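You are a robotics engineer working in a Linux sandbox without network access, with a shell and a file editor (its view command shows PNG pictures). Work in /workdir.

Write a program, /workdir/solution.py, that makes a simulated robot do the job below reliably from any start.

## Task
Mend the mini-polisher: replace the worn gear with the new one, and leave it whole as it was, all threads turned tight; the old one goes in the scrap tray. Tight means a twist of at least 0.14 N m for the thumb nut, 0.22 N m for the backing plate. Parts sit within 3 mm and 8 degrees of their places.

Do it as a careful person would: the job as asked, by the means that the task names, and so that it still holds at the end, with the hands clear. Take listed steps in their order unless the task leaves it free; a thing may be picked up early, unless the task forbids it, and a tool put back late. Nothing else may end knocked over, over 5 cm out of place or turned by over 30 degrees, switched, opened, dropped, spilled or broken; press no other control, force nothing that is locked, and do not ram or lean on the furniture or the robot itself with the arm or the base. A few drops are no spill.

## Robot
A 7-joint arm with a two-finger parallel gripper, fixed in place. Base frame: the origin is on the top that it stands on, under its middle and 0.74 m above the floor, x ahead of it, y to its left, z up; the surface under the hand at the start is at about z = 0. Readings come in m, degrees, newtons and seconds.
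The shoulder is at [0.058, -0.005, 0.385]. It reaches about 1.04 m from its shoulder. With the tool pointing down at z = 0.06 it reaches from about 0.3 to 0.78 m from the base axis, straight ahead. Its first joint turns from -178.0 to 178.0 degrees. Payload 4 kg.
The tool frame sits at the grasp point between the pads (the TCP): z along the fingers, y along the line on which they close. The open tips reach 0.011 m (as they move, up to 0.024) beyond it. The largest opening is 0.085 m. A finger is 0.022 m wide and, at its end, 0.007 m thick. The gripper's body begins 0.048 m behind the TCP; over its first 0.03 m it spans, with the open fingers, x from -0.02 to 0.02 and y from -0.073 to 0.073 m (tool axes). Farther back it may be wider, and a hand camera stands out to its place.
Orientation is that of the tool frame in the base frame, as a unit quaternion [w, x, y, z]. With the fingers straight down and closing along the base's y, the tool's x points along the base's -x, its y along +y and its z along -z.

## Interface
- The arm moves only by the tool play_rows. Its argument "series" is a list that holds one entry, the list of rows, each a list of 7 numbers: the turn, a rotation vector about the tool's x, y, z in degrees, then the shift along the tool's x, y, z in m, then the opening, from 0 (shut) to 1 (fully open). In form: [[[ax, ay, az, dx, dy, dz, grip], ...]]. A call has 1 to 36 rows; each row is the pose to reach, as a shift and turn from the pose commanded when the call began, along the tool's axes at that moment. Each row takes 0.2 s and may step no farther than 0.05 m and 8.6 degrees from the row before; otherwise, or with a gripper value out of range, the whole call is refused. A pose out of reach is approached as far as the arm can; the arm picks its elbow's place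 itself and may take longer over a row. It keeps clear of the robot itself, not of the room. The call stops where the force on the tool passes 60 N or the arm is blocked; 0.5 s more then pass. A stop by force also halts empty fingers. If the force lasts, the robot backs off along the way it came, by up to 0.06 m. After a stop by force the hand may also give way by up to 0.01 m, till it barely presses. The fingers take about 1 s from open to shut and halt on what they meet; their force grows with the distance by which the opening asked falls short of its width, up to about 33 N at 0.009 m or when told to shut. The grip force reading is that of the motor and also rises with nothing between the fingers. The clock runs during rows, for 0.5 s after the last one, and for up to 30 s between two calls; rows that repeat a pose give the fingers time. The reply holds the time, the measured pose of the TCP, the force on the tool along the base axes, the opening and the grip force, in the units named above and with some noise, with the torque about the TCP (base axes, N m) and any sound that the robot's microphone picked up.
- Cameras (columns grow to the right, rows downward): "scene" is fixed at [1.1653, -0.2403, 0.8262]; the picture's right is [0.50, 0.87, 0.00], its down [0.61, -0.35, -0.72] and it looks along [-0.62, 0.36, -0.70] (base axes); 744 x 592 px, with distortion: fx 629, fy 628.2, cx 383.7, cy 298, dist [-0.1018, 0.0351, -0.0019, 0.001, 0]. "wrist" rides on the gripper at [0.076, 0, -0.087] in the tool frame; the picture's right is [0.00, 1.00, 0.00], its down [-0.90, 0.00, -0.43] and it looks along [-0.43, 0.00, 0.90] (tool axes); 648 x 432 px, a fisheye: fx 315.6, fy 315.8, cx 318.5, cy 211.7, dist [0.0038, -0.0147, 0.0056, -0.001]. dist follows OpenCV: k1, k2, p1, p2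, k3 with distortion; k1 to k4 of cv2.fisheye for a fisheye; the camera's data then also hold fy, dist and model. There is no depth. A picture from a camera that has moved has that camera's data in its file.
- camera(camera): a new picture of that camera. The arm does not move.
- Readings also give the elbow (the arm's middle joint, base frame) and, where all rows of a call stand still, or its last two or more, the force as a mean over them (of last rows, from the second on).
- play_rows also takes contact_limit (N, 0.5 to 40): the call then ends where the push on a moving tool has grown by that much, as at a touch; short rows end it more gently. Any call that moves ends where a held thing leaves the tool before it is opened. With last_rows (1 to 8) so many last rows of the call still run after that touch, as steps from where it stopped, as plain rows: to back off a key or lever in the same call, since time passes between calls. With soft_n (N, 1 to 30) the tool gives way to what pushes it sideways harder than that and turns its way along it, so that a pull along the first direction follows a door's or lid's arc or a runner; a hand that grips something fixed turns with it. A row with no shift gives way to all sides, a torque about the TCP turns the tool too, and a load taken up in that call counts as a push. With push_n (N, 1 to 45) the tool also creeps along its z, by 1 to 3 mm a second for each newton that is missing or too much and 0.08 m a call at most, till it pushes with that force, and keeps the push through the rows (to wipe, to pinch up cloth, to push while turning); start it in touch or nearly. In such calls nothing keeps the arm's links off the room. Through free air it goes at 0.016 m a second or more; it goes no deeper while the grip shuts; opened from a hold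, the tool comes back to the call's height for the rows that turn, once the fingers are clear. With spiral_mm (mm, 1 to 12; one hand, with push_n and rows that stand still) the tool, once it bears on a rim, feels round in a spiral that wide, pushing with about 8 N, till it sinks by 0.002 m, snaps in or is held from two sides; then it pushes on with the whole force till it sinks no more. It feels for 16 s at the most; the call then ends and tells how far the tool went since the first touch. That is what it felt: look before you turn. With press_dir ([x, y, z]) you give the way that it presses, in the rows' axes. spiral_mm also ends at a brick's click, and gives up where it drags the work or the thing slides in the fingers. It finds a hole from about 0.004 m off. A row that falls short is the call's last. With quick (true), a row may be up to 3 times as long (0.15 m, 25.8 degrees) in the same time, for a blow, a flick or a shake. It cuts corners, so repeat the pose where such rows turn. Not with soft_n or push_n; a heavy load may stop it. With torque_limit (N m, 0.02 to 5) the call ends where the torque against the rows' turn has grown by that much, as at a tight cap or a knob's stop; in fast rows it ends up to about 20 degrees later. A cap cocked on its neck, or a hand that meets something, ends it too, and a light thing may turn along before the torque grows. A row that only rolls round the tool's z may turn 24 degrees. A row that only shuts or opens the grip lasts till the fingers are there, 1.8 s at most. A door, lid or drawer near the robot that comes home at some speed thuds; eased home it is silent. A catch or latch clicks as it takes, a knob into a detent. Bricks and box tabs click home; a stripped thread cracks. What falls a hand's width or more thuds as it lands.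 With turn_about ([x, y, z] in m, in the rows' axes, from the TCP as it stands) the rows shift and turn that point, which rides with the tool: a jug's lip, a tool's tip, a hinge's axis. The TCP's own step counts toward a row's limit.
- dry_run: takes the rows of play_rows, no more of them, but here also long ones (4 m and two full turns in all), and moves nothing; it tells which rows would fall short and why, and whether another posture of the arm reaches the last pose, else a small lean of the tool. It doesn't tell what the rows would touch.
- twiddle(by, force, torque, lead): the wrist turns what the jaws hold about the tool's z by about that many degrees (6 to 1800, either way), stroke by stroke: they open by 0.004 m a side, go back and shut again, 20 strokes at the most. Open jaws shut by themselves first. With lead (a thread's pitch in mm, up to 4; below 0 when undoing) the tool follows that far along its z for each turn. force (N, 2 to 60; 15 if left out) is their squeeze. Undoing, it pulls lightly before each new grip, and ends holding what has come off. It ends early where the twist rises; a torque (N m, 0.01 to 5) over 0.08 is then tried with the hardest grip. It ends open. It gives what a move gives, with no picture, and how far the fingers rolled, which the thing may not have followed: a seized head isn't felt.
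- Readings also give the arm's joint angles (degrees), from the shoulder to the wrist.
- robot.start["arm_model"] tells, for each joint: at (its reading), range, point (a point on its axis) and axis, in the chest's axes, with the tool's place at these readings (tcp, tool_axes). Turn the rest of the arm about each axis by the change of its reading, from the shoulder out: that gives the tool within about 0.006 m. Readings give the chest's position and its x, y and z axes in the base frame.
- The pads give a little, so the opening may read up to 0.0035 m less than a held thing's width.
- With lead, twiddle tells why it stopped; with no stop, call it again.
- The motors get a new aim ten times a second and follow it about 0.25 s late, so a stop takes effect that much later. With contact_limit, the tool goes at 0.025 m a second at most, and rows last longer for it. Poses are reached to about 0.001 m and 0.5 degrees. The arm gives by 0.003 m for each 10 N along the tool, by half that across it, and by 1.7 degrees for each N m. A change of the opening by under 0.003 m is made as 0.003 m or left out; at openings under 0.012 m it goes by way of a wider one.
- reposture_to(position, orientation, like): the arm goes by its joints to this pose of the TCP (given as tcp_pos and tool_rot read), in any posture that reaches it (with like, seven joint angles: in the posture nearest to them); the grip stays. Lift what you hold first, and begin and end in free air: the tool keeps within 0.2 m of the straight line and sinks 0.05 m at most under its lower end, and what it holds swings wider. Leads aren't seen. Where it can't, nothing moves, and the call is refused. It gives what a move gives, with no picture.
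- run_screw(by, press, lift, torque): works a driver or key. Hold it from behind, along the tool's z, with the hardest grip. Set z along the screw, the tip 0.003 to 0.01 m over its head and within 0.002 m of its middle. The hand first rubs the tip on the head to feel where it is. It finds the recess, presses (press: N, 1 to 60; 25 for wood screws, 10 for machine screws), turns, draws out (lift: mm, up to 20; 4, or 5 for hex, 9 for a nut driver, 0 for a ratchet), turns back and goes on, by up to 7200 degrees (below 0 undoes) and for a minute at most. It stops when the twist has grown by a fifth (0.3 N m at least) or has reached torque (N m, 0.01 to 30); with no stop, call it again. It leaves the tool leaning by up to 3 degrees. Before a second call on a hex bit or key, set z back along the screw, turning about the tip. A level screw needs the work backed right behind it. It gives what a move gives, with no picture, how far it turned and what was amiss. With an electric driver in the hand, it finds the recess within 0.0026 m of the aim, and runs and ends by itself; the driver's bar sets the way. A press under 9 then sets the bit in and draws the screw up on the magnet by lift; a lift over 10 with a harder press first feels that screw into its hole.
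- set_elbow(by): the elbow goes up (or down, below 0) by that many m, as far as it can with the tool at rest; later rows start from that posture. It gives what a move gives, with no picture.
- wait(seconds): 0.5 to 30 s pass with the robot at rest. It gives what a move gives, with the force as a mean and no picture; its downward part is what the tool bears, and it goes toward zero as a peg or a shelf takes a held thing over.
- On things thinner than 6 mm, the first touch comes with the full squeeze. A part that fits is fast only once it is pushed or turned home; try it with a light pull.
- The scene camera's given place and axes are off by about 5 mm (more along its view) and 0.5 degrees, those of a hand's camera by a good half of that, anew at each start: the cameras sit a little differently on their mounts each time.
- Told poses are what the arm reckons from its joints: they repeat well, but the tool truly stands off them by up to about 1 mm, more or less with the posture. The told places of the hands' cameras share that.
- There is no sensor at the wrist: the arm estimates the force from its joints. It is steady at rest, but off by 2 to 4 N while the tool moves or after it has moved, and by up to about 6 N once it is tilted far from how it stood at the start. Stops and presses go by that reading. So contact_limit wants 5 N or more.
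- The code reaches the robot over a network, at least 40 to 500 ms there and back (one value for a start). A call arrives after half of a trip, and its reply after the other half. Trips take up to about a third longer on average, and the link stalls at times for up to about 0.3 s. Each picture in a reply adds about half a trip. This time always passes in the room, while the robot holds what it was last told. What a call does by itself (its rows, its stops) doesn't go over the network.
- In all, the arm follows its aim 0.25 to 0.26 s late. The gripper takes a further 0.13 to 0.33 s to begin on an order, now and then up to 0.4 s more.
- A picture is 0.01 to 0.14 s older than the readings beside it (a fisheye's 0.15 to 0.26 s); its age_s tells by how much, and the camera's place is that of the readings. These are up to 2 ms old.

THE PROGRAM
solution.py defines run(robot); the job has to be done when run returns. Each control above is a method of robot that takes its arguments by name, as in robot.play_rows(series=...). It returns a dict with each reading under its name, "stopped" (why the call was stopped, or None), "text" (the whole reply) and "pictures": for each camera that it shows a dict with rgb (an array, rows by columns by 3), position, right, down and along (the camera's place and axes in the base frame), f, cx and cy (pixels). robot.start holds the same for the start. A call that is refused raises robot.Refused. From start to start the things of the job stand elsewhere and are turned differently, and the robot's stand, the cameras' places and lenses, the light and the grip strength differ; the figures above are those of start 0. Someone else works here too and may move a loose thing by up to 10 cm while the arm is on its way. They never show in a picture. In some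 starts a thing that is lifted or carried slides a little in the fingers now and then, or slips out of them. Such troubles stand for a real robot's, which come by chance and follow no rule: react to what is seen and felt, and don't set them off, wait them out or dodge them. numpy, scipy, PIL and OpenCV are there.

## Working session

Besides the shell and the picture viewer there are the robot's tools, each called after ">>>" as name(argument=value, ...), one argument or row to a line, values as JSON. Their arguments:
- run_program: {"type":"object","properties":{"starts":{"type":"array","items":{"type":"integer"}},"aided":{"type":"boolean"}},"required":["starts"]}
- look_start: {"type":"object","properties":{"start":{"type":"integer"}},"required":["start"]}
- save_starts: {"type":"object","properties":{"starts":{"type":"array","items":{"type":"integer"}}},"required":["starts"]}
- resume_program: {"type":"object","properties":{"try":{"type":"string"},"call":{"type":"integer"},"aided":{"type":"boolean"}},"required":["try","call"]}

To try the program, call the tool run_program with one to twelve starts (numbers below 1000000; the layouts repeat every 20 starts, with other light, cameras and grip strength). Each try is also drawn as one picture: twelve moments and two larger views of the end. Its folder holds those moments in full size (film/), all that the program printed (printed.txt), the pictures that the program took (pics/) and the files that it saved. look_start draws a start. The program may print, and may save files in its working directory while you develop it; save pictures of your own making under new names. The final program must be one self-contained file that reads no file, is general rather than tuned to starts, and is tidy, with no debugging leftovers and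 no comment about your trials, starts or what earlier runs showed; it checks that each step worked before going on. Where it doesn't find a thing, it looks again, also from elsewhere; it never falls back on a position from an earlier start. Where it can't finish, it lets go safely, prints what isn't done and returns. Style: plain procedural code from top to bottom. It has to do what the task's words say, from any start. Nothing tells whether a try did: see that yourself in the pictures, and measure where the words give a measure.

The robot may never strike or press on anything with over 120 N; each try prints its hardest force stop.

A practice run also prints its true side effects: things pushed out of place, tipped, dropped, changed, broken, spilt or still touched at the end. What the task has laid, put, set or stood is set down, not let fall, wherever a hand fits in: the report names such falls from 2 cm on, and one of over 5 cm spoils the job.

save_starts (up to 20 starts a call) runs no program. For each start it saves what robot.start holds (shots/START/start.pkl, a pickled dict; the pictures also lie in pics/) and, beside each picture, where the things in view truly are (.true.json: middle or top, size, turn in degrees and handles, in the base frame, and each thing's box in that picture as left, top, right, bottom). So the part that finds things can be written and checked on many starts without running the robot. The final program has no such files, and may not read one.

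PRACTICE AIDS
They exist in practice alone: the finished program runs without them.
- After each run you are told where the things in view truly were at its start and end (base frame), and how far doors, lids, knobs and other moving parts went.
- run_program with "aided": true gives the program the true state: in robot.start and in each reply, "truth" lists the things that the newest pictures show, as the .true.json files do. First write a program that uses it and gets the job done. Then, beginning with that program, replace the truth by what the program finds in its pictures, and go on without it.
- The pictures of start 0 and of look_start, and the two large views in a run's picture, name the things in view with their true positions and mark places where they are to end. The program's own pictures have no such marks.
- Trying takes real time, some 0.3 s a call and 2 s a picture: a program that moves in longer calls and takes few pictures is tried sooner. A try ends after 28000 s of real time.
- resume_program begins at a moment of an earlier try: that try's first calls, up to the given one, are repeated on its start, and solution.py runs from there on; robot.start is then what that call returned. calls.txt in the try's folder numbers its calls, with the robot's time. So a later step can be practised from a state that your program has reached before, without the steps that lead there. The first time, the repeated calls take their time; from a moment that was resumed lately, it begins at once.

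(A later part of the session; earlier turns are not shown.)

```bash
cd /workdir; sed -n '/^#389 /,$p' runs/052_start321/log.txt | grep -E "^(POSE|RIGHT|spot|plan|dry|again|SLIP)|T new|jaws<grip|leant" | cut -c1-150 | uniq | awk '!/would fall short/ || (++n%8==0)' | head -90; grep -h "leant" runs/0[345]*/log.txt | sort | uniq -c | sort -rn | head; grep -l "leant" runs/0[345]*/log.txt
```

```text
   T new gear [0.715, 0.054, 0.011] yaw 9.0 tilt 180 [0.0, 0.022]
POSE new gear [0.7135 0.0535 0.0154] tilt 164 dir -178 lift 0.002 score 0.3629
dry [ 7.08300e-01  4.62000e-02  3.02000e-02 -1.32978e+02 -5.00000e+01] every row is in reach
RIGHT pose [0.708, 0.046, 0.03, -132.978, -50.0] cost [np.float64(22.0)]
#421 jaws<grip<stand_up t 706.3 p [0.7082, 0.0459, 0.0303] a -132.8 F [-1.39, -0.42, -0.87] Tz 0.08 w 0.0499 gf 40.9 J [9, 39, -38] 
dry [ 6.45100e-01 -4.37000e-02  3.27000e-02 -6.56576e+01  5.20000e+01] every row is in reach
RIGHT pose [0.645, -0.044, 0.033, -65.658, 52.0] cost [np.float64(19.3)]
RIGHT released at tilt 67.0336 [ 0.6519 -0.0586]
   T new gear [0.676, -0.091, 0.011] yaw 89.0 tilt 180 [0.0, 0.022]
spot new gear [([0.6754, -0.0915], 0.49, 0.49)]
again [ 0.6754 -0.0915] [1, 1]
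dry [ 6.75400e-01 -9.15000e-02  3.71000e-02  8.98988e+01  0.00000e+00] every row is in reach
plan new gear 89.8988 0 3.1808
   T new gear [0.676, -0.091, 0.011] yaw 89.0 tilt 180 [0.0, 0.022]
spot new gear [([0.6757, -0.0908], 0.49, 0.34)]
   T new gear [0.676, -0.091, 0.011] yaw 89.0 tilt 180 [0.0, 0.022]
POSE new gear [ 0.6746 -0.0915  0.0128] tilt 169 dir -179 lift 0.0 score 0.4655
dry [ 6.72500e-01 -8.03000e-02  2.53000e-02 -7.37764e+01  6.20000e+01] every row is in reach
RIGHT pose [0.673, -0.08, 0.025, -73.776, 62.0] cost [np.float64(19.9)]
#477 jaws<grip<stand_up t 788.4 p [0.6728, -0.0809, 0.0253] a -73.7 F [3.43, -0.03, 0.47] Tz -0.69 w 0.0499 gf 40.3 J [52, 84, -82] 
dry [ 7.28400e-01  8.90000e-03  3.43000e-02 -8.79962e+01 -4.00000e+01] every row is in reach
RIGHT pose [0.728, 0.009, 0.034, -87.996, -40.0] cost [np.float64(24.1)]
RIGHT released at tilt 75.443 [0.7279 0.0234]
   T new gear [0.728, 0.057, 0.011] yaw 70.0 tilt 180 [0.0, 0.022]
spot new gear [([0.7281, 0.0565], 0.49, 0.47)]
again [0.7281 0.0565] [1]
dry [ 7.28100e-01  5.65000e-02  3.71000e-02 -7.51012e+01  0.00000e+00] every row is in reach
plan new gear -75.1012 0 2.875
   T new gear [0.728, 0.057, 0.011] yaw 70.0 tilt 180 [0.0, 0.022]
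spot new gear [([0.7282, 0.0565], 0.53, 0.43)]
   T new gear [0.729, 0.057, 0.011] yaw 70.0 tilt 180 [0.0, 0.022]
POSE new gear [0.7274 0.0565 0.0144] tilt 168 dir 180 lift 0.0015 score 0.3097
   T new gear [0.729, 0.057, 0.011] yaw 70.0 tilt 180 [0.0, 0.022]
spot new gear [([0.7284, 0.0569], 0.48, 0.47), ([0.6069, 0.0765], 0.32, 0.29)]
dry [ 7.28400e-01  5.69000e-02  3.71000e-02 -6.01012e+01  0.00000e+00] every row is in reach
plan new gear -60.1012 0 2.8
   T new gear [0.729, 0.057, 0.011] yaw 70.0 tilt 180 [0.0, 0.022]
spot new gear [([0.7289, 0.0564], 0.44, 0.44)]
   T new gear [0.729, 0.057, 0.011] yaw 70.0 tilt 180 [0.0, 0.022]
POSE new gear [0.7276 0.0569 0.0144] tilt 168 dir 180 lift 0.0015 score 0.3041
   T new gear [0.729, 0.057, 0.011] yaw 70.0 tilt 180 [0.0, 0.022]
spot new gear [([0.7282, 0.0567], 0.49, 0.48), ([0.6069, 0.0758], 0.3, 0.25)]
dry [ 7.28200e-01  5.67000e-02  3.71000e-02 -6.01012e+01  0.00000e+00] every row is in reach
plan new gear -60.1012 0 2.8
   T new gear [0.729, 0.057, 0.011] yaw 70.0 tilt 180 [0.0, 0.022]
spot new gear [([0.7289, 0.0567], 0.43, 0.45)]
   T new gear [0.729, 0.057, 0.011] yaw 70.0 tilt 180 [0.0, 0.022]
POSE new gear [0.7282 0.0567 0.0159] tilt 168 dir 180 lift 0.003 score 0.3184
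   T new gear [0.729, 0.057, 0.011] yaw 70.0 tilt 180 [0.0, 0.022]
spot new gear [([0.7282, 0.0567], 0.48, 0.39)]
   T new gear [0.729, 0.057, 0.011] yaw 70.0 tilt 180 [0.0, 0.022]
spot new gear [([0.7289, 0.0575], 0.5, 0.48), ([0.6055, 0.0771], 0.3, 0.49)]
dry [ 7.28900e-01  5.75000e-02  3.71000e-02 -9.01012e+01  0.00000e+00] every row is in reach
plan new gear -90.1012 0 3.1167
   T new gear [0.729, 0.057, 0.011] yaw 70.0 tilt 180 [0.0, 0.022]
spot new gear [([0.7287, 0.0568], 0.5, 0.44)]
   T new gear [0.73, 0.058, 0.011] yaw 70.0 tilt 180 [0.0, 0.022]
POSE new gear [0.7295 0.0568 0.0144] tilt 172 dir -154 lift 0.002 score 0.3007
   T new gear [0.73, 0.058, 0.011] yaw 70.0 tilt 180 [0.0, 0.022]
spot new gear [([0.7299, 0.0573], 0.49, 0.44)]
dry [ 7.29900e-01  5.73000e-02  3.71000e-02 -6.01012e+01  0.00000e+00] every row is in reach
plan new gear -60.1012 0 2.8
   T new gear [0.73, 0.058, 0.011] yaw 70.0 tilt 180 [0.0, 0.022]
spot new gear [([0.7301, 0.0567], 0.44, 0.47)]
   T new gear [0.73, 0.058, 0.011] yaw 70.0 tilt 180 [0.0, 0.022]
POSE new gear [0.7299 0.0573 0.0144] tilt 172 dir 172 lift 0.002 score 0.3095
   T new gear [0.73, 0.058, 0.011] yaw 70.0 tilt 180 [0.0, 0.022]
spot new gear [([0.7299, 0.0571], 0.49, 0.46)]
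dry [ 7.29900e-01  5.71000e-02  3.71000e-02 -6.01012e+01  0.00000e+00] every row is in reach
plan new gear -60.1012 0 2.8
   T new gear [0.73, 0.058, 0.011] yaw 70.0 tilt 180 [0.0, 0.022]
spot new gear [([0.7303, 0.0567], 0.44, 0.46)]
   T new gear [0.73, 0.058, 0.011] yaw 70.0 tilt 180 [0.0, 0.022]
POSE new gear [0.7299 0.0571 0.0157] tilt 170 dir 133 lift 0.003 score 0.2923
   T new gear [0.73, 0.058, 0.011] yaw 70.0 tilt 180 [0.0, 0.022]
spot new gear [([0.7299, 0.057], 0.48, 0.39)]
   T new gear [0.73, 0.058, 0.011] yaw 70.0 tilt 180 [0.0, 0.022]
spot new gear [([0.73, 0.0572], 0.5, 0.39), ([0.6055, 0.0764], 0.3, 0.42)]
   T new gear [0.73, 0.058, 0.011] yaw 70.0 tilt 180 [0.0, 0.022]
spot new gear [([0.7296, 0.057], 0.5, 0.42)]
dry [ 7.29600e-01  5.70000e-02  3.71000e-02 -6.01012e+01  0.00000e+00] every row is in reach
plan new gear -60.1012 0 2.8
   T new gear [0.73, 0.058, 0.011] yaw 70.0 tilt 180 [0.0, 0.022]
spot new gear [([0.7303, 0.0568], 0.45, 0.46)]
   T new gear [0.73, 0.058, 0.011] yaw 70.0 tilt 180 [0.0, 0.022]
POSE new gear [0.7304 0.0562 0.0167] tilt 176 dir -156 lift 0.005 score 0.2868
   T new gear [0.73, 0.058, 0.011] yaw 70.0 tilt 180 [0.0, 0.022]
spot new gear [([0.7299, 0.0569], 0.48, 0.44)]
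dry [ 7.29900e-01  5.69000e-02  3.71000e-02 -6.01012e+01  0.00000e+00] every row is in reach
plan new gear -60.1012 0 2.8
      1     | the wrist leant on something, up to 18 N
      1     | the forearm leant on something, up to 74 N / stops so far: 2, the hardest at 60 N
      1     | the forearm leant on something, up to 36 N / heard: thud / hardest press of base, trunk or arm so far: 36 N
      1     | the forearm leant on something, up to 36 N / hardest press of base, trunk or arm so far: 35 N
      1     | the forearm leant on something, up to 23 N / hardest press of base, trunk or arm so far: 36 N
runs/033_start14/log.txt
runs/033_start6/log.txt
runs/052_start321/log.txt
```

```bash
cd /workdir && wc -l src/* && cat src/f_right.py
```

```text
   48 src/a_head.py
   61 src/a_parts.py
  111 src/b_cam.py
  151 src/c_see.py
  115 src/c_slie.py
  199 src/d_arm.py
   36 src/dbg.py
  121 src/e_plan.py
  272 src/f_hand.py
  125 src/f_right.py
  293 src/g_work.py
   92 src/h_run.py
 1624 total
# ---------------------------------------------------------------- standing up a part that has fallen over

def inspect(part, near):
    """The pose of the part at about that place, from pictures from four sides, and a map of the room around it."""
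    along, across = ((near - job.spindle) @ unit(job.heading + turn) for turn in (0, 90 * job.side))
    stands = [on_polisher(along + ahead, job.side * max(across + aside, min(across, -0.06)))
              for ahead, aside in ((0.03, 0.11), (0.08, 0), (0.03, -0.11), (-0.04, 0))]
    pictures = [look_at(stand, height=0.19) for stand in stands]
    pose = fit_pose(pictures, part, near)
    truth(part.name[-6:])  # DBG
    log('POSE', part.name, pose.middle, 'tilt', round(tilt_of(pose.turn)), 'dir', round(bearing_of(pose.turn[:, 2])), 'lift', pose.lift, 'score', pose.score)  # DBG
    return pose, bench_room(look_at(pose.middle[:2] - 0.03 * unit(job.heading), height=0.3), pose.middle[:2], 0.2)


def tilt_left(part, axis, lean):
    """How far off upright the part is with the hand at that lean, given its axis in the tool's frame."""
    upward = (tool_axes(0, lean) @ axis)[2]
    return math.degrees(math.acos(np.clip(upward if 180 in part.rests else abs(upward), -1, 1)))


def tilt_cost(tilt):
    """A part that is let go when tilted by more than about 80 degrees is apt to fall back."""
    return tilt / 4 + 12 * ramp(tilt, 72, 85)


def turns_with_lean(axis):
    """Tells whether a part with this axis in the tool's frame lies squarely across the line on which the jaws close."""
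    return abs(axis[1]) < 0.2


def wide_opening(part):
    return math.hypot(part.waist[0], part.height) + 12 * MM


def waist_of(part, pose):
    return pose.middle + pose.turn[:, 2] * (part.waist[1] - part.height / 2)


def waist_grasps(part, pose, room):
    """Poses of the hand that grip a lying part, each with its cost. Cheap are those from which leaning the hand turns
    the part upright; the others serve to get it out of a tight corner."""
    waist = waist_of(part, pose)
    lengthwise = bearing_of(pose.turn[:, 1 if part is COVER else 2])
    grasps = []
    for turn, lean in itertools.product(range(0, 360, 15), (-50, -42, -30, -15, 0, 15, 30, 45, 55, 62)):
        heading = reachable_heading(lengthwise + turn, waist)
        axes = tool_axes(heading, lean)
        axis = pose.turn[:, 2] @ axes
        tilt = min(tilt_left(part, axis, later) for later in range(-48, 63, 5)) if turns_with_lean(axis) else 120
        off_ears = abs(wrap(2 * turn)) / 2 if part is COVER else 0
        lowest = pose.lift + 2 * MM - 0.008 * axes[2, 2] + 0.011 * abs(axes[2, 0])
        for higher in (0, 4) if off_ears <= 45 else ():
            place = ([*waist[:2], max(waist[2], lowest + higher * MM)]
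                     - (tip_reach(part.squeeze or part.waist[0]) - 0.008) * axes[:, 2])
            grasps.append((tilt_cost(tilt) + off_ears / 10 + higher + lean_cost(place, heading, lean)
                           + pose_cost(place, heading, lean, wide_opening(part), room),
                           np.array([*place, heading, lean])))
    return grasps


def righting_poses(part, turn, spot):
    """Poses of the hand that rest the held part on that spot, with their costs; `turn` is its turn in the hand."""
    width = arm.reply['grip_width']
    points = job.hold.foot + surface_points(part, turn)
    squarely = turns_with_lean(turn[:, 2]) and between_fingers(part, part.waist[0])
    poses = []
    for heading, lean in itertools.product(outward(spot) + np.arange(-150, 151, 15),
                                           [*range(-60, 64, 4), job.hold.lean] if squarely else [job.hold.lean]):
        axes = tool_axes(heading, lean)
        lowest = min((points @ axes[2]).min(), hand_points(0, axes, width)[0][:, 2].min() - 1 * MM)
        place = np.array([*(spot - (axes @ job.hold.foot)[:2]), -lowest])
        poses.append((tilt_cost(tilt_left(part, turn[:, 2], lean)) + lean_cost(place, heading, lean)
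                      + pose_cost(place, heading, lean, width, job.room), np.array([*place, heading, lean])))
    return poses


def route_to(pose):
    """The way down to a low pose, on which the hand leans fully only above that place."""
    here, there = [*arm.place[:2], SWING_HEIGHT, arm.heading], [*pose[:2], SWING_HEIGHT, pose[3]]
    return [[*here, arm.lean], [*here, np.clip(arm.lean, -25, 25)], [*there, np.clip(pose[4], -25, 25)],
            [*there, pose[4]], pose + [0, 0, 0.07, 0, 0]]


def swing_down(choices, slack):
    """Bring the hand down to the cheapest pose that it can reach; tells whether it came within `slack` of one."""
    poses = [pose for cost, pose in sorted(choices, key=lambda choice: choice[0]) if cost < 0.85 * UNFIT]
    for attempt in range(3 if poses else 0):
        if attempt:
            unwind()
        pose = next((pose for pose in poses[:30 + 60 * attempt] if can_follow(route_to(pose) + [pose])), None)
        if pose is None:
            continue
        log('RIGHT pose', np.round(pose, 3).tolist(), 'cost', [round(cost, 1) for cost, other in choices if other is pose])  # DBG
        if all(move(stop[:3], *stop[3:]) for stop in route_to(pose)) and descend(pose[2], 0, 4 * MM) < slack:
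            return True
        poses = [other for other in poses if abs(other[3] - pose[3]) > 20 or abs(other[4] - pose[4]) > 12]
    return False


def stand_up(part, near):
    """If the part lies at that place, carry it to a free spot and set it down there as upright as the wrist allows.
    Tells whether it was there; one that lay upside down needs this twice."""
    pose, room = inspect(part, near)
    if pose.score < (0.45 if part is SEAL else 0.32):  # any white edge looks a little like the seal
        return False
    job.places[part.name] = pose.middle[:2]
    survey_parking()
    jaws(wide_opening(part))
    try:
        if swing_down(waist_grasps(part, pose, room), 5 * MM) and grip(part):
            take_hold(part, pose.middle, arm.lean)
            turn, spot = arm.axes.T @ pose.turn, room_for(part, 0.07)[1]
            if not swing_down(righting_poses(part, turn, spot), 12 * MM):
                raise Trouble(f'the {part.name} cannot be stood up')
            log('RIGHT released at tilt', tilt_left(part, turn[:, 2], arm.lean), spot)  # DBG
            end_hold()
            job.places[part.name] = spot
    except Slipped:
        log('SLIPPED while righting', part.name)  # DBG
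        job.places[part.name] = tcp()[:2]
    jaws(wide_opening(part))
    unwind()
    return True
```

```bash
cd /workdir && cat src/f_hand.py src/c_slie.py
```

```text
# ---------------------------------------------------------------- holding, picking up and setting down

def take_hold(part, foot, upright_lean=0.0, doubt=0.0):
    """Note how the part sits in the hand: where its foot is, the lean of the tool at which it stands upright, and
    how much lower it may hang if it was gripped askew."""
    job.hold = SimpleNamespace(part=part, foot=(foot - tcp()) @ arm.axes * [1, 0, 1], doubt=doubt, lean=upright_lean,
                               ears=job.ears - arm.heading)


def end_hold():
    """Note that the part is no longer carried; the cover's ears go on pointing as they last did in the hand."""
    if job.hold.part is COVER:
        job.ears = arm.heading + job.hold.ears
    job.hold = None


def let_go():
    opening = max(job.hold.part.width, arm.reply['grip_width']) + (20 if job.hold.doubt else 10) * MM
    end_hold()
    jaws(opening)


def tcp_for(foot, heading):
    """Where the TCP must be for the held part to stand upright with its foot there."""
    return np.asarray(foot) - tool_axes(heading, job.hold.lean) @ job.hold.foot


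def see_in_hand():
    """How the held part seems to sit: its shift in the tool's x and y, and that of the cover's ear; None if unseen."""
    picture, part = look(), job.hold.part
    axes = axes_of(arm.reply['tool_rot'])
    foot = tcp() + axes @ job.hold.foot
    found = find_upright(picture, part, foot[:2], 0.006, foot[2], by_colour=False)
    truth(part.name[-6:])  # DBG
    log('in hand', part.name, 'hold', job.hold.foot * 1000, [(np.round((f.place - foot[:2]) @ axes[:2, :2] * 1000, 2).tolist(), round(f.score, 2), round(f.agreed, 2)) for f in found])  # DBG
    if not found:
        return None
    ear = 0.0
    if part is COVER:
        ears = find_ears(picture, found[0].place, foot[2], arm.heading)
        log('ears', ears, bearing_of(axes[:, 0]))  # DBG
        if ears is None:
            return None
        ear = math.radians(wrap(ears - bearing_of(axes[:, 0]))) * STUD_OFFSET
    return np.array([*(found[0].place - foot[:2]) @ axes[:2, :2], ear])


def is_taken(place, part):
    """Tells whether the polisher or some part other than this one is known to be at that place."""
    return (polisher_gap([*place, 0.03]) == 0
            or any(length(place - other) < 0.016 for name, other in job.places.items() if name != part.name))


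def spot_part(picture, part, near, within):
    """Where a picture shows the part upright on the bench, and not another one or a look-alike; None if it does not."""
    look_alikes = [other for other in ALL_PARTS if other.face != part.face and 2 * other.span > part.span]
    found = find_upright(picture, part, near, within)
    truth(part.name[-6:])  # DBG
    log('spot', part.name, [(np.round(f.place, 4).tolist(), round(f.score, 2), round(f.agreed, 2)) for f in found])  # DBG
    for seen in found:
        if seen.score < 0.45 or is_taken(seen.place, part):
            continue
        rivals = [rival.score + rival.agreed
                  for other in look_alikes for rival in find_upright(picture, other, seen.place, 0.01)]
        log('rivals', np.array(rivals))  # DBG
        seen.ears = find_ears(picture, seen.place, 0.0, job.ears) if part is COVER else 0.0
        if seen.score + seen.agreed > max([0.9] + rivals) and seen.ears is not None:
            return seen
    return None


def fallen_places(picture, part, near, tried):
    """Places in a picture where the part may be lying, other than those already tried or taken."""
    places = []
    for pose in spot_fallen(picture, part, near, 0.2):
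        place = pose.middle[:2]
        log('fallen?', part.name, pose.middle, round(tilt_of(pose.turn)), pose.score) if pose.score > 0.25 else 0  # DBG
        if (pose.score > 0.28 and not is_taken(place, part)
                and all(length(place - other) > 0.018 for other in tried + places)):
            places.append(place)
    return places[:3]


def shows_again(part, place, picture):
    """Tells whether the part shows at that place from another side too; what is not down on the bench does not."""
    stands = [place + 0.09 * unit(job.heading + turn * job.side) for turn in (0, 90, 180)]
    for stand in sorted(stands, key=lambda stand: -length(stand - picture['position'][:2]))[:2]:
        again = look_at(stand, height=0.3)
        places = [seen.place for seen in find_upright(again, part, place, 0.01) if seen.score > 0.45]
        places += [pose.middle[:2] for pose in spot_fallen(again, part, place, 0.0) if pose.score > 0.25]
        log('again', place, [round(1000 * length(other - place)) for other in places])  # DBG
        if any(length(other - place) < 0.01 for other in places):
            return True
    return False


def search(part):
    """Look for a part where it was last seen and then all around the polisher. Gives the sighting and its picture,
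    or nothing if the part had fallen and has been moved, so that it must be looked for anew."""
    around = [on_polisher(along, across * job.side) for along, across in
              ((0, 0.2), (-0.15, 0), (0, -0.15), (0.2, 0.2), (-0.2, 0.2), (0.25, -0.1), (-0.2, -0.15), (0.35, 0.1))]
    last = job.places.get(part.name, job.spindle)
    around.sort(key=lambda place: length(place - last))
    tried = []
    for index, place in enumerate([last, last] + around):
        picture = wide = look_at(place, job.heading + 90 * job.side * (index == 1), 0.3 if index else 0.2)
        seen = spot_part(wide, part, place, 0.22 if index else 0.13)
        if seen and length(seen.place - last) > 0.01 and not shows_again(part, seen.place, wide):
            seen = None
        for lying in fallen_places(wide, part, place, tried) if index and not seen else []:
            if shows_again(part, lying, wide):
                picture = look_at(lying, height=0.2)
                seen = spot_part(picture, part, lying, 0.03)
                if seen:
                    break
                if stand_up(part, lying):
                    return None
                tried.append(lying)
        if seen:
            job.places[part.name] = seen.place
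            return seen, picture
    if not dislodge(part):
        raise Trouble(f'the {part.name} is nowhere to be seen')
    return None


def grasp_place(part, place, heading, lean):
    tips = np.array([*place, part.grasp + 0.011 * abs(math.sin(math.radians(lean)))])
    return tips - tip_reach(part.squeeze or part.width) * tool_axes(heading, lean)[:, 2]


def plan_grasp(part, seen, picture):
    """The heading and lean at which the hand best gets at a part on the bench, or None if it cannot."""
    room = bench_room(picture, seen.place, 0.15)
    wish = seen.ears if part is COVER else outward(seen.place) + 120 if part.pitch else job.heading
    headings = [reachable_heading(wish + turn, seen.place) for turn in range(0, 360, 180 if part is COVER else 15)]

    def cost(pose):
        heading, lean = pose
        return (pose_cost(grasp_place(part, seen.place, heading, lean), heading, lean, part.width + 14 * MM, room)
                + 4 * (lean != 0) + abs(lean) / 10 + abs(wrap(heading - wish)) / 200)

    for heading, lean in sorted(((h, lean) for h in headings for lean in (0, 8, -8, 16, -16, 24, 32)), key=cost)[:30]:
        place = grasp_place(part, seen.place, heading, lean)
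        route = [[*place[:2], 0.18, heading, lean], [*place, heading, lean]]
        if cost((heading, lean)) < UNFIT / 2 and can_follow(route):
            log('plan', part.name, heading, lean, cost((heading, lean)))  # DBG
            return heading, lean
    return None


def grip_upright(part, seen, picture):
    """Look again from close by at a part that stands on the bench, and grip it; tells whether it is in the hand."""
    plan = plan_grasp(part, seen, picture)
    if not plan:
        return False
    heading, lean = plan
    hover = grasp_place(part, seen.place, heading, lean) + [0, 0, 0.04]
    travel(hover, heading, lean, part.width + 14 * MM)
    move(hover)
    close = spot_part(look(), part, seen.place, 0.012)
    if not close:
        return False
    job.places[part.name] = close.place
    if part is COVER:
        job.ears = close.ears
        heading += (close.ears - heading + 90) % 180 - 90
    place = grasp_place(part, close.place, heading, lean)
    move(place + [0, 0, part.height - part.grasp + 6 * MM], heading)
    if descend(place[2], beyond=0, step=4 * MM) > 4.5 * MM:
        return False
    if not grip(part, part.width):
        jaws(part.width + 14 * MM)
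        return False
    take_hold(part, np.array([*close.place, 0.0]), lean)
    return True


def pick_up(part):
    """Find a part on the bench and grip it upright; where that fails, stand it on a free spot first."""
    for attempt in range(12):
        found = search(part)
        if found and grip_upright(part, *found):
            return
        if found and attempt:
            stand_up(part, job.places[part.name])
    raise Trouble(f'the {part.name} cannot be picked up')


def set_down(spot, ears):
    """Stand the held part on the bench; it stays in the hand if the bench is not felt where it should be."""
    part, lean, doubt = job.hold.part, job.hold.lean, job.hold.doubt
    headings = ears - job.hold.ears + np.array([0, 180]) if part is COVER else arm.heading + np.arange(0, 360, 15)
    heading = min(reachable_heading(headings, spot), key=lambda h: abs(h - arm.heading) / 200
                  + UNFIT * (abs(h - outward(spot)) > STROKE / 2)
                  + pose_cost(tcp_for([*spot, 0], h), h, lean, part.width + 10 * MM))
    place = tcp_for([*spot, 0], heading)
    travel(place, heading, lean)
    move(place + [0, 0, 0.03 + doubt])
    if not -0.011 < descend(place[2], beyond=0.012, step=3 * MM) < 0.018 + doubt:
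        return False
    let_go()
    job.places[part.name] = spot
    move(arm.place + [0, 0, 0.04])
    return True


def survey_parking(asides=(0.0,)):
    """Map the free room beside the polisher, where the arm reaches well; looks from aside see past a held part."""
    middle = min((on_polisher(along, 0.27 * job.side) for along in np.arange(-0.1, 0.35, 0.01)),
                 key=lambda place: abs(length(place - BASE_AXIS) - 0.52))
    pictures = [look_at(middle + aside * unit(job.heading), job.heading + 90 * job.side, 0.28) for aside in asides]
    maps = [bench_room(picture, middle, 0.3) for picture in pictures]
    job.room = np.max([gaps for gaps, _ in maps], 0), maps[0][1]


def park():
    """Stand the held part on a free spot beside the polisher."""
    part = job.hold.part
    for attempt in range(4):
        spare, spot, ears = room_for(part, 0.03)
        log('park', part.name, spot, spare)  # DBG
        if (spare > 0.018 or attempt and spare > 0.008) and set_down(spot, ears):
            survey_parking()
            return
        survey_parking((-0.15, 0.0, 0.15))
    raise Trouble(f'there is no room to set down the {part.name}')


def lies_in_tray(part):
    picture = look()
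    upright = find_upright(picture, part, job.tray, 0.045, TRAY_FLOOR)
    truth('worn')  # DBG
    log('in tray', [(np.round(f.place, 4).tolist(), round(f.score, 2), round(f.agreed, 2)) for f in upright])  # DBG
    return (any(seen.score > 0.45 for seen in upright)
            or any(pose.score > 0.28 for pose in spot_fallen(picture, part, job.tray, 0.0)))


def scrap():
    """Lay the held part in the scrap tray, leaning the hand as far as it takes to reach there."""
    part, doubt = job.hold.part, job.hold.doubt
    for attempt in range(6):
        heading = outward(job.tray)
        spot = job.tray - 0.008 * unit(heading)

        def pose(lean):
            dip = part.span / 2 * abs(math.sin(math.radians(lean - job.hold.lean)))
            return np.array([*spot, TRAY_FLOOR + dip]) - tool_axes(heading, lean) @ job.hold.foot

        lean = next((lean for lean in range(0, 45, 2) if in_reach(pose(lean), tool_axes(heading, lean))), 45)
        travel(pose(lean)[:2] - 0.03 * unit(heading), heading, max(lean, 15))
        seen = find_tray(look())
        log('tray', seen, job.tray, lean)  # DBG
        if seen is None:
            seen = find_tray(look('scene'))
        if seen is None or length(seen - job.tray) > 0.01:
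            job.tray = job.tray if seen is None else seen
            if seen is not None or attempt < 2:
                continue
        spot = (job.tray if seen is None else seen) - 0.008 * unit(heading)
        move(pose(lean) + [0, 0, 0.09], lean=lean)
        move(pose(lean) + [0, 0, TRAY_RIM + 0.008 + doubt])
        if -0.011 < descend(pose(lean)[2], beyond=0.012, step=3 * MM) < 0.015 + doubt:
            let_go()
            job.places[part.name] = spot
            move(arm.place + [0, 0, 0.09])
            if not lies_in_tray(part):
                raise Slipped
            return
    raise Trouble(f'the {part.name} cannot be laid in the scrap tray')


# ---------------------------------------------------------------- finding parts that have fallen over

FINE_CELL = 0.8 * MM
FALSE_COLOURS = np.random.default_rng(1).uniform(0, 255, (20, 3)).astype(np.float32)


def surface_points(part, turn):
    """Points on the rims of a turned part, measured from its middle."""
    return (np.vstack([one.rims.reshape(-1, 3) for one in part.layers]) - [0, 0, part.height / 2]) @ turn.T


def resting_turns(part):
    """The ways in which a part can lie on a level top."""
    turns = []
    for tilt in part.rests:
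        directions = range(0, 360, 20) if tilt % 180 else range(0, 180, 8) if part is COVER else [0]
        turns += [Rotation.from_euler('ZY', [direction, tilt], degrees=True).as_matrix() for direction in directions]
    return turns


def tints_of(part):
    return sorted({one.tint for one in part.layers if one.tint})


def evidence(part, picture, near, within):
    """The edges and the part's colours in a map of the bench around a place."""
    margin = round((part.span / 2 + 0.014) / FINE_CELL)
    view, places = plan_view(picture, near, part.height / 2, within + margin * FINE_CELL, FINE_CELL)
    grain = edge_grain(view)
    return SimpleNamespace(eye=camera_pose(picture)[0], near=near, margin=margin,
                           edges=np.dstack([grain.real, grain.imag]).astype(np.float32),
                           tints=np.dstack([colour(view, tint) for tint in tints_of(part)]).astype(np.float32),
                           places=places[margin:-margin, margin:-margin])


def draw_part(part, turn, middle, seen):
    """The numbers of the part's faces as they would show in a map; odd for the sides of layers, even for their ends."""
    faces = np.zeros((2 * seen.margin + 1,) * 2, np.uint8)
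    eye_level = (seen.eye - middle) @ turn[:, 2] + part.height / 2
    for index, one in sorted(enumerate(part.layers), key=lambda entry: -abs(entry[1].middle - eye_level)):
        rays = middle + (one.rims - [0, 0, part.height / 2]) @ turn.T - seen.eye
        cast = seen.eye[:2] + rays[..., :2] * (part.height / 2 - seen.eye[2]) / rays[..., 2:]
        corners = np.round(((cast - middle[:2]) / FINE_CELL + seen.margin) * 16).astype(np.int32)
        cv2.fillConvexPoly(faces, cv2.convexHull(corners.reshape(-1, 2)), 2 * index + 1, shift=4)
        cv2.fillConvexPoly(faces, corners[int(eye_level > one.middle)], 2 * index + 2, shift=4)
    return faces


def match_pose(part, turn, lift, views):
    """Where the part, turned like that and raised off the bench by `lift`, fits the maps best, and how well.
    It may be hidden in one map out of four."""
    height, scores = lift - surface_points(part, turn)[:, 2].min(), []
    face_tints = [None] + [one.tint for one in part.layers for _ in range(2)]
    palette = np.array([[tint == face for tint in tints_of(part)] for face in face_tints], np.float32)
    unlike_bench = [tint in ('brass', 'green', 'brown') for tint in tints_of(part)]
    for seen in views:
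        faces = draw_part(part, turn, np.array([*seen.near, height]), seen)
        outline = cv2.morphologyEx(faces, cv2.MORPH_GRADIENT, np.ones((3, 3))) > 0
        around = (cv2.dilate(faces, np.ones((13, 13))) > 0) & (cv2.dilate(faces, np.ones((5, 5))) == 0)
        grain = edge_grain(FALSE_COLOURS[faces]) * outline
        grain -= grain[outline].mean() * outline  # so that one straight edge cannot pass for a long shape
        grain /= np.sum(np.abs(grain) ** 2)
        tints = palette[faces] / palette[faces].sum() - np.multiply.outer(around / around.sum(), unlike_bench)
        edge_fit = cv2.matchTemplate(seen.edges, np.dstack([grain.real, grain.imag]).astype(np.float32), cv2.TM_CCORR)
        tint_fit = cv2.matchTemplate(seen.tints, tints.astype(np.float32), cv2.TM_CCORR)
        scores.append(edge_fit * np.maximum(tint_fit, 0))
    score = np.sort(scores, 0)[len(views) // 4:].mean(0)
    best = np.unravel_index(np.argmax(score), score.shape)
    return SimpleNamespace(turn=turn, lift=lift, middle=np.array([*views[0].places[best], height]),
                           score=float(score[best]))


def score_of(pose):
    return pose.score


def spot_fallen(picture, part, near, within):
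    """The likeliest poses of the part within some distance of `near`, whichever way up it lies."""
    tile, turns, found = 0.04, resting_turns(part), []
    steps = np.arange(-round(within / tile / 2), round(within / tile / 2) + 1) * 2 * tile
    for middle in (near + [x, y] for x in steps for y in steps if math.hypot(x, y) < within + tile / 2):
        seen = evidence(part, picture, middle, tile + 2 * MM)
        if seen.tints.sum() * FINE_CELL ** 2 > part.waist[0] * part.height / 3:
            found.append(max((match_pose(part, turn, 0.0, [seen]) for turn in turns), key=score_of))
    return sorted(found, key=score_of, reverse=True)


def fit_pose(pictures, part, near):
    """The pose of the part at about that place that agrees best with pictures from several sides."""
    views = [evidence(part, picture, near, 0.014) for picture in pictures]
    rough = [match_pose(part, turn, lift, views) for turn in resting_turns(part) for lift in (0.0, 0.008)]
    fitted = []
    for pose in sorted(rough, key=score_of)[-4:]:
        views = [evidence(part, picture, pose.middle[:2], 0.006) for picture in pictures]
        pose = match_pose(part, pose.turn, pose.lift, views)
        for angle in (12, 12, 8, 8, 4, 4, 2):
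            swings = Rotation.from_rotvec(angle * np.vstack([np.eye(3), -np.eye(3)]), degrees=True).as_matrix()
            tries = [(pose.turn @ swing, pose.lift) for swing in swings]
            tries += [(pose.turn, max(0.0, pose.lift + sense * angle * MM / 4)) for sense in (-1, 1)]
            pose = max([pose] + [match_pose(part, turn, lift, views) for turn, lift in tries], key=score_of)
        fitted.append(pose)
    return max(fitted, key=score_of)


def spot_raised(pictures, part, near):
    """The likeliest pose of the part lying on something about as high as the polisher's head, and that level."""
    found = []
    for level in np.arange(0.06, 0.125, 0.008):
        lowered = [{**picture, 'position': picture['position'] - np.array([0, 0, level])} for picture in pictures]
        views = [evidence(part, picture, near, 0.055) for picture in lowered]
        found += [(match_pose(part, turn, 0.0, views), level, lowered) for turn in resting_turns(part)]
    pose, level, lowered = max(found, key=lambda entry: entry[0].score)
    return fit_pose(lowered, part, pose.middle[:2]), level
```

```bash
cd /workdir && cat src/a_head.py src/a_parts.py src/e_plan.py src/h_run.py
```

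```text
"""Mend the mini-polisher: strip it down, swap the worn gear for the new one and build it up again."""
import itertools
import math
from contextlib import suppress
from types import SimpleNamespace

import cv2
import numpy as np
from scipy.optimize import least_squares
from scipy.spatial.transform import Rotation

MM = 0.001
FULL_OPENING = 0.085
BASE_AXIS = np.array([0.06, 0.0])
SHOULDER = np.array([0.06, 0.0, 0.385])
WRIST_TO_TCP = 0.31
STROKE = 300
SWING_HEIGHT = 0.24
UNFIT = 100.0

arm = SimpleNamespace()
job = SimpleNamespace()


class Trouble(Exception):
    """A step that cannot be finished."""


class Slipped(Exception):
    """The part is no longer between the fingers."""


def unit(degrees):
    return np.array([math.cos(math.radians(degrees)), math.sin(math.radians(degrees))])


def bearing_of(vector):
    return math.degrees(math.atan2(vector[1], vector[0]))


def wrap(degrees):
    return (degrees + 180) % 360 - 180


def length(vector):
    return float(np.linalg.norm(vector))


def layer(size, low, high, tint=None, offset=0):
    """A round or oblong slice of a part, in mm: the rims of its two faces, and its colour (None for a hole)."""
    if isinstance(size, tuple):
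        outline = np.array([[1, 1], [-1, 1], [-1, -1], [1, -1]]) * size
    else:
        outline = np.array([size * unit(angle) for angle in range(0, 360, 15)])
    rims = [np.column_stack([outline + [0, offset], np.full(len(outline), z)]) for z in (low, high)]
    return SimpleNamespace(rims=np.array(rims) * MM, middle=(low + high) / 2 * MM, tint=tint)


def bore(radius, low, high, offset=0):
    return [layer(radius, z, z, offset=offset) for z in (low - 0.1, high + 0.1)]


def part_model(name, width, span, height, seat, grasp, edges, face, layers, rests, waist,
               stud=0, pitch=0.0, thread=0.0, twist=0.0, push_fit=False, squeeze=0.0):
    """A part, in mm. It is gripped across `width`, with the fingertips `grasp` above its foot, and its foot belongs at
    the height `seat`, on the spindle or on a stud. From above it shows circular `edges` and a coloured ring (`face`).
    Once fallen, it comes to lie at one of the tilts in `rests` and is gripped by its `waist` (width, height)."""
    return SimpleNamespace(name=name, width=width * MM, span=span * MM, height=height * MM, seat=seat * MM,
                           grasp=grasp * MM, edges=[r * MM for r in edges],
                           face=(face[0] * MM, face[1] * MM, face[2]), layers=layers, rests=rests,
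                           waist=(waist[0] * MM, waist[1] * MM), stud=stud,
                           pitch=pitch * MM, thread=thread * MM, twist=twist, push_fit=push_fit, squeeze=squeeze * MM)


PAD = part_model('foam pad', 56, 56, 22, 142.5, 4, [27.5], (0, 24, 'green'),
                 [layer(26, 0, 2, 'pale'), layer(28, 2, 22, 'green')], (0, 90, 180), (56, 12), squeeze=42)
PLATE = part_model('backing plate', 50, 50, 23, 119, 13, [22.8, 24.8], (0, 20, 'dark'),
                   [layer(4, -0.1, -0.1), layer(11, 0, 13, 'dark'), layer(25, 13, 22.5, 'brass'),
                    layer(23, 22.5, 23, 'dark')], (0, 48, 90, 180), (50, 18), pitch=1.5, thread=5, twist=0.45)
COLLAR = part_model('dust collar', 32, 32, 12, 107, 1.5, [6, 15.6], (7.5, 14, 'blue'),
                    [layer(16, 0, 12, 'blue'), *bore(6, 0, 12)], (0, 90), (32, 6))
SEAL = part_model('grease seal', 27, 27, 8, 99, 1.2, [5.2, 13.2], (6.5, 12, 'pale'),
                  [layer(13.5, 0, 8, 'pale'), *bore(5.2, 0, 8)], (0, 90), (27, 4), push_fit=True)
RIGHT_NUT, LEFT_NUT = (part_model(name, 22, 22, 26, 83, 15, [3.45, 10.4], (4.5, 9.5, 'brass'),
                                  [layer(7.5, 0, 14, 'brass'), layer(11, 14, 26, 'brass'), *bore(3.4, 0, 26)],
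                                  (0, 83, 180), (22, 20), stud=side, pitch=1, thread=6, twist=0.24)
                       for name, side in (('right thumb nut', -1), ('left thumb nut', 1)))
COVER = part_model('gear cover', 42, 113, 24, 75, 12, [6, 20.6], (8, 19, 'pale'),
                   [layer(16, -0.1, -0.1), layer((11, 56.5), 0, 8, 'pale'), layer(29, 0, 8, 'pale'),
                    layer(21, 8, 24, 'pale'), layer(6, 24.1, 24.1), *bore(4, 0, 8, 46), *bore(4, 0, 8, -46)],
                   (0, 180), (58, 4))
BEARING = part_model('ball bearing', 30, 30, 9, 85, 1.2, [5, 7.8, 12.5, 14.6], (8.5, 11.8, 'blue'),
                     [layer(15, 0.2, 8.8, 'pale'), *(layer(12.5, z, z, 'blue') for z in (0.1, 8.9)),
                      *(layer(7.8, z, z, 'pale') for z in (0, 9)), *bore(5, 0, 9)], (0, 90), (30, 4.5), push_fit=True)
WORN_GEAR, NEW_GEAR = (part_model(name, 22, 51, 22, 63, 13, [5.5, 10.5], (6.5, 20, tint),
                                  [layer(24.5, 0, 9, tint), layer(10.5, 9, 22, tint), *bore(5.5, 0, 22)],
                                  (0, 90, 136, 180), (49, 4.5))
                       for name, tint in (('worn gear', 'brown'), ('new gear', 'brass')))
TAKING_APART = [PAD, PLATE, COLLAR, SEAL, RIGHT_NUT, LEFT_NUT, COVER, BEARING, WORN_GEAR]
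PUTTING_TOGETHER = [NEW_GEAR, BEARING, COVER, LEFT_NUT, RIGHT_NUT, SEAL, COLLAR, PLATE, PAD]
ALL_PARTS = TAKING_APART + [NEW_GEAR]

SPINDLE_TOP, STUD_TOP, STUD_OFFSET, EAR_HEIGHT = 0.131, 0.095, 0.046, 0.008
TRAY_AREA, TRAY_RIM, TRAY_FLOOR = 0.13 * 0.11, 0.03, 0.004
# The polisher as blocks: from, to (toward its tail), half width, height.
POLISHER_BLOCKS = [(-0.06, 0.25, 0.05, 0.01), (-0.035, 0.27, 0.035, 0.095), (-0.012, 0.012, 0.058, 0.11),
                   (-0.028, 0.028, 0.028, 0.165)]


# ---------------------------------------------------------------- room for the hand

def on_polisher(along, across):
    return job.spindle + along * unit(job.heading) + across * unit(job.heading + 90)


def post_of(part):
    """Where the spindle or stud of a part stands, and the height of its top."""
    if part.stud:
        return on_polisher(0, part.stud * STUD_OFFSET), STUD_TOP
    return job.spindle, max(SPINDLE_TOP, part.seat)


def polisher_gap(points, headroom=0.01):
    """The level distance from each point to those bits of the polisher that reach up to it, or nearly."""
    points = np.asarray(points)
    along, across = ((points[..., :2] - job.spindle) @ unit(job.heading + turn) for turn in (0, 90))
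    gap = np.ones(along.shape)
    for start, end, half_width, top in POLISHER_BLOCKS:
        distance = np.hypot(along - np.clip(along, start, end), across - np.clip(across, -half_width, half_width))
        gap = np.where(points[..., 2] < top + headroom, np.minimum(gap, distance), gap)
    return gap


def hand_points(place, axes, opening):
    """Points on the outside of the fingers, and of the rest of the hand with its camera, in the base frame."""
    fingers = [[x, side * (opening / 2 + y), tip_reach(opening) - z]
               for x in (-0.011, 0, 0.011) for side in (-1, 1) for y, z in ((0.002, 0), (0.008, 0), (0.014, 0.025))]
    knuckles = [[x, side * (0.045 + opening / 3), -0.045] for x in (-0.02, 0.02) for side in (-1, 1)]
    palm = [[*(0.053 * unit(angle)), z] for angle in range(0, 360, 45) for z in (-0.082, -0.14)]
    camera = [[x, y, z] for x, z in ((0.06, -0.07), (0.087, -0.085), (0.1, -0.125)) for y in (-0.025, 0.025)]
    return place + np.array(fingers) @ axes.T, place + np.array(knuckles + palm + camera) @ axes.T


def in_reach(place, axes):
    return 0.255 < length(place - WRIST_TO_TCP * axes[:, 2] - SHOULDER) < 0.715


def reachable_heading(heading, place):
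    """The same heading, counted so that the wrist has it within its range at that place."""
    return outward(place) + wrap(heading - outward(place))


def gaps_at(room, points):
    """What a map of the room on the bench holds at a two-dimensional array of points."""
    gaps, places = room
    return sample(gaps.astype(np.float32), (points[..., :2] - places[0, 0]) / (places[0, 1, 0] - places[0, 0, 0]))


def pose_cost(place, heading, lean, opening, room=None):
    """How unfit a low pose of the hand is: out of reach, near the polisher or over things on the bench."""
    axes = tool_axes(heading, lean)
    fingers, body = hand_points(place, axes, opening)
    finger_gap, body_gap = polisher_gap(fingers, 0.0).min(), polisher_gap(body).min()
    if (not in_reach(place, axes) or not in_reach(place + [0, 0, 0.05], axes) or min(finger_gap, body_gap) <= 0
            or abs(wrap(heading - outward(place))) > 160 or body[:, 2].min() < 0.007):
        return UNFIT
    cost = 15 * ramp(finger_gap, 0.006, 0) + 25 * ramp(body_gap, 0.02, 0)
    if room is not None:
        under_fingers, under_body = (gaps_at(room, points[None])[0] for points in (fingers, body))
        cost += 3 * np.mean(under_fingers < 0.004) + 3 * np.mean(under_body < 0.004)
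        cost += 15 * np.any((under_body < 0.015) & (body[:, 2] < 0.035))
    return cost


def lean_cost(place, heading, lean):
    """How unfit a leaning pose is for the wrist: near the polisher, on the cluttered side or in line with the arm."""
    fingerward = tool_axes(heading, lean)[:, 2]
    wrist = place - np.outer([0.18, 0.25, WRIST_TO_TCP], fingerward) - [0, 0, 0.06]
    cluttered = ramp(-job.side * (wrist[-1, :2] - job.spindle) @ unit(job.heading + 90), -0.05, 0.1)
    in_line = ramp(abs(wrap(bearing_of(fingerward) - outward(place))), 60, 35)
    return (UNFIT * ramp(polisher_gap(wrist).min(), 0.07, 0.045) + abs(lean) / 30
            + ramp(abs(lean), 15, 45) * (15 * cluttered + 8 * in_line))


def travel(place, heading, lean=0.0, opening=None, height=0.0):
    """Go to above a place, high enough for the hand and what it holds to pass over the polisher."""
    below_tcp = length(job.hold.foot) + job.hold.doubt if job.hold else tip_reach(0)
    height = max(height, job.stack_top + 0.014 + below_tcp)
    heading = reachable_heading(heading, place)
    if arm.place[2] < height - 0.004:
        move([*arm.place[:2], height])
    start, swing = outward(arm.place), outward(place) - outward(arm.place)
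    for share in (1 / 3, 2 / 3) if abs(swing) > 70 else ():  # a straight line would come too near the robot's base
        move([*(BASE_AXIS + 0.42 * unit(start + share * swing)), arm.place[2]], arm.heading + swing / 3)
    if abs(arm.lean) < 0.5 and abs(heading - arm.heading) > 60:
        on_the_way = outward(arm.place) + np.clip(heading - outward(arm.place), -STROKE / 2, STROKE / 2)
        roll(arm.heading - on_the_way)
    if not move([*place[:2], height], heading, lean, opening):
        unwind()
        move([*place[:2], height], heading, lean)


def look_at(place, heading=None, height=0.25):
    """A picture of the bench around a place, from as near above it as the arm can come."""
    heading = job.heading if heading is None else heading
    stand = place - 0.03 * unit(heading) - BASE_AXIS
    travel(BASE_AXIS + stand / length(stand) * np.clip(length(stand), 0.3, 0.66), heading, height=height)
    return look()


def room_for(part, wanted):
    """The nearest spot on the bench that has the wanted room to spare around a part, or else the roomiest:
    how much it has, its place, and the direction for the cover's ears."""
    gaps, places = job.room
    gaps = np.minimum(gaps, polisher_gap(np.dstack([places, np.zeros(gaps.shape)])) - 0.05)
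    for other in ALL_PARTS:
        if other is not part and other.name in job.places:
            gaps = np.minimum(gaps, np.linalg.norm(places - job.places[other.name], axis=2) - other.span / 2)
    radius = np.linalg.norm(places - BASE_AXIS, axis=2)
    spare = [np.where((radius > 0.33) & (radius < 0.67), gaps - part.waist[0] / 2, -1.0)]
    directions = range(0, 180, 15)
    if part is COVER:
        at_ears = [[gaps_at((gaps, places), places + side * STUD_OFFSET * unit(direction)) for side in (-1, 1)]
                   for direction in directions]
        spare = np.minimum(spare, np.min(at_ears, 1) - 0.012)
    merit = 20 * np.minimum(spare, wanted) - np.linalg.norm(places - job.spindle, axis=2)
    index, row, column = np.unravel_index(np.argmax(merit), merit.shape)
    return float(spare[index][row, column]), places[row, column], directions[index]


# ---------------------------------------------------------------- the job

def locate_polisher():
    """Find the polisher roughly, looking from other places too if need be."""
    pictures = list(arm.robot.start['pictures'].values())
    for direction in (0, 50, -50, 100, -100, None):
        for picture in pictures:
            rough = spot_polisher(picture)
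            if rough:
                travel(rough[0], rough[1], height=0.33)
                close = spot_polisher(look())
                if close:
                    return close
        if direction is not None:
            for step in np.linspace(outward(arm.place), direction, 4)[1:]:
                move([*(BASE_AXIS + 0.45 * unit(step)), 0.42], step)
            pictures = [look(), look('scene')]
    raise Trouble('the polisher is nowhere to be seen')


def locate_tray():
    """Find the scrap tray; the arm, which may hide it from the scene camera, moves about and looks for it too."""
    for along, across in ((0.35, 0), (0.2, 0.2), (-0.15, 0.1), (0.2, -0.1), (-0.15, -0.1)):
        tray = find_tray(look('scene'))
        if tray is None:
            tray = find_tray(look_at(on_polisher(along, across * job.side), job.heading + 90 * job.side, 0.35))
        if tray is not None:
            return tray
    raise Trouble('the scrap tray is nowhere to be seen')


def survey():
    """Measure the polisher and the camera's mount, and find the free side of the bench, the new gear and the tray."""
    for attempt in range(3):
        job.spindle, job.heading = locate_polisher()
        pictures = []
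        for turn in (0, 90, 180, -90):
            heading = outward(job.spindle) + np.clip(wrap(job.heading + turn - outward(job.spindle)), -155, 155)
            travel(job.spindle, heading, height=0.205 + 0.02 * attempt)
            pictures.append(look())
        wide = [look_at(on_polisher(0.05, 0.17 * side), height=0.31) for side in (1, -1)]
        fitted = fit_polisher(pictures + wide, job.spindle, job.heading)
        if fitted:
            break
    else:
        raise Trouble('the thumb nuts cannot be made out')
    job.spindle, job.heading = fitted
    room = {side: np.sum(bench_room(picture, on_polisher(0.03, 0.22 * side), 0.2)[0] > 0.04)
            for side, picture in zip((1, -1), wide)}
    job.side = max(room, key=room.get)
    job.ears = job.heading + 90 * job.side
    log('side', job.side, room)  # DBG
    gears = [seen for picture in wide + pictures for seen in [spot_part(picture, NEW_GEAR, job.spindle, 0.36)] if seen]
    if gears:
        job.places[NEW_GEAR.name] = max(gears, key=lambda seen: seen.score).place
    search(NEW_GEAR)
    job.tray = locate_tray()
    truth('tray'); log('tray', job.tray)  # DBG
    survey_parking()


def withdraw():
    """Set down whatever is still in the hand, and raise the open hand clear."""
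    if job.hold:
        with suppress(Trouble, Slipped, arm.robot.Refused):
            park()
    if job.hold:
        with suppress(Slipped):
            descend(0.02, step=4 * MM)
            let_go()
    if arm.opening < 0.01:
        jaws(arm.reply['grip_width'] + 10 * MM)
    move([*arm.place[:2], max(arm.place[2], 0.28)])


def run(robot):
    job.mount, job.hold, job.places, job.stack_top = np.zeros(6), None, {}, PAD.seat + PAD.height
    steps = [('find the polisher, the new gear and the scrap tray', survey, ())]
    steps += [(f'take off the {part.name}', remove, (part,)) for part in TAKING_APART]
    steps += [(f'fit the {part.name}', install, (part,)) for part in PUTTING_TOGETHER]
    wake(robot)
    for index, (_, step, arguments) in enumerate(steps):
        try:
            log('=====', steps[index][0]); DBG.part = arguments[0].name if arguments else None; dump(index)  # DBG
            step(*arguments)
        except (Trouble, robot.Refused) as trouble:
            print(f'Stopped: {trouble}. Not done:', '; '.join(words for words, _, _ in steps[index:]))
            break
    else:
        print('The new gear is in, the polisher is whole and tight, and the worn gear is in the scrap tray.')
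    withdraw()
    look('scene'); truth('')  # DBG
```

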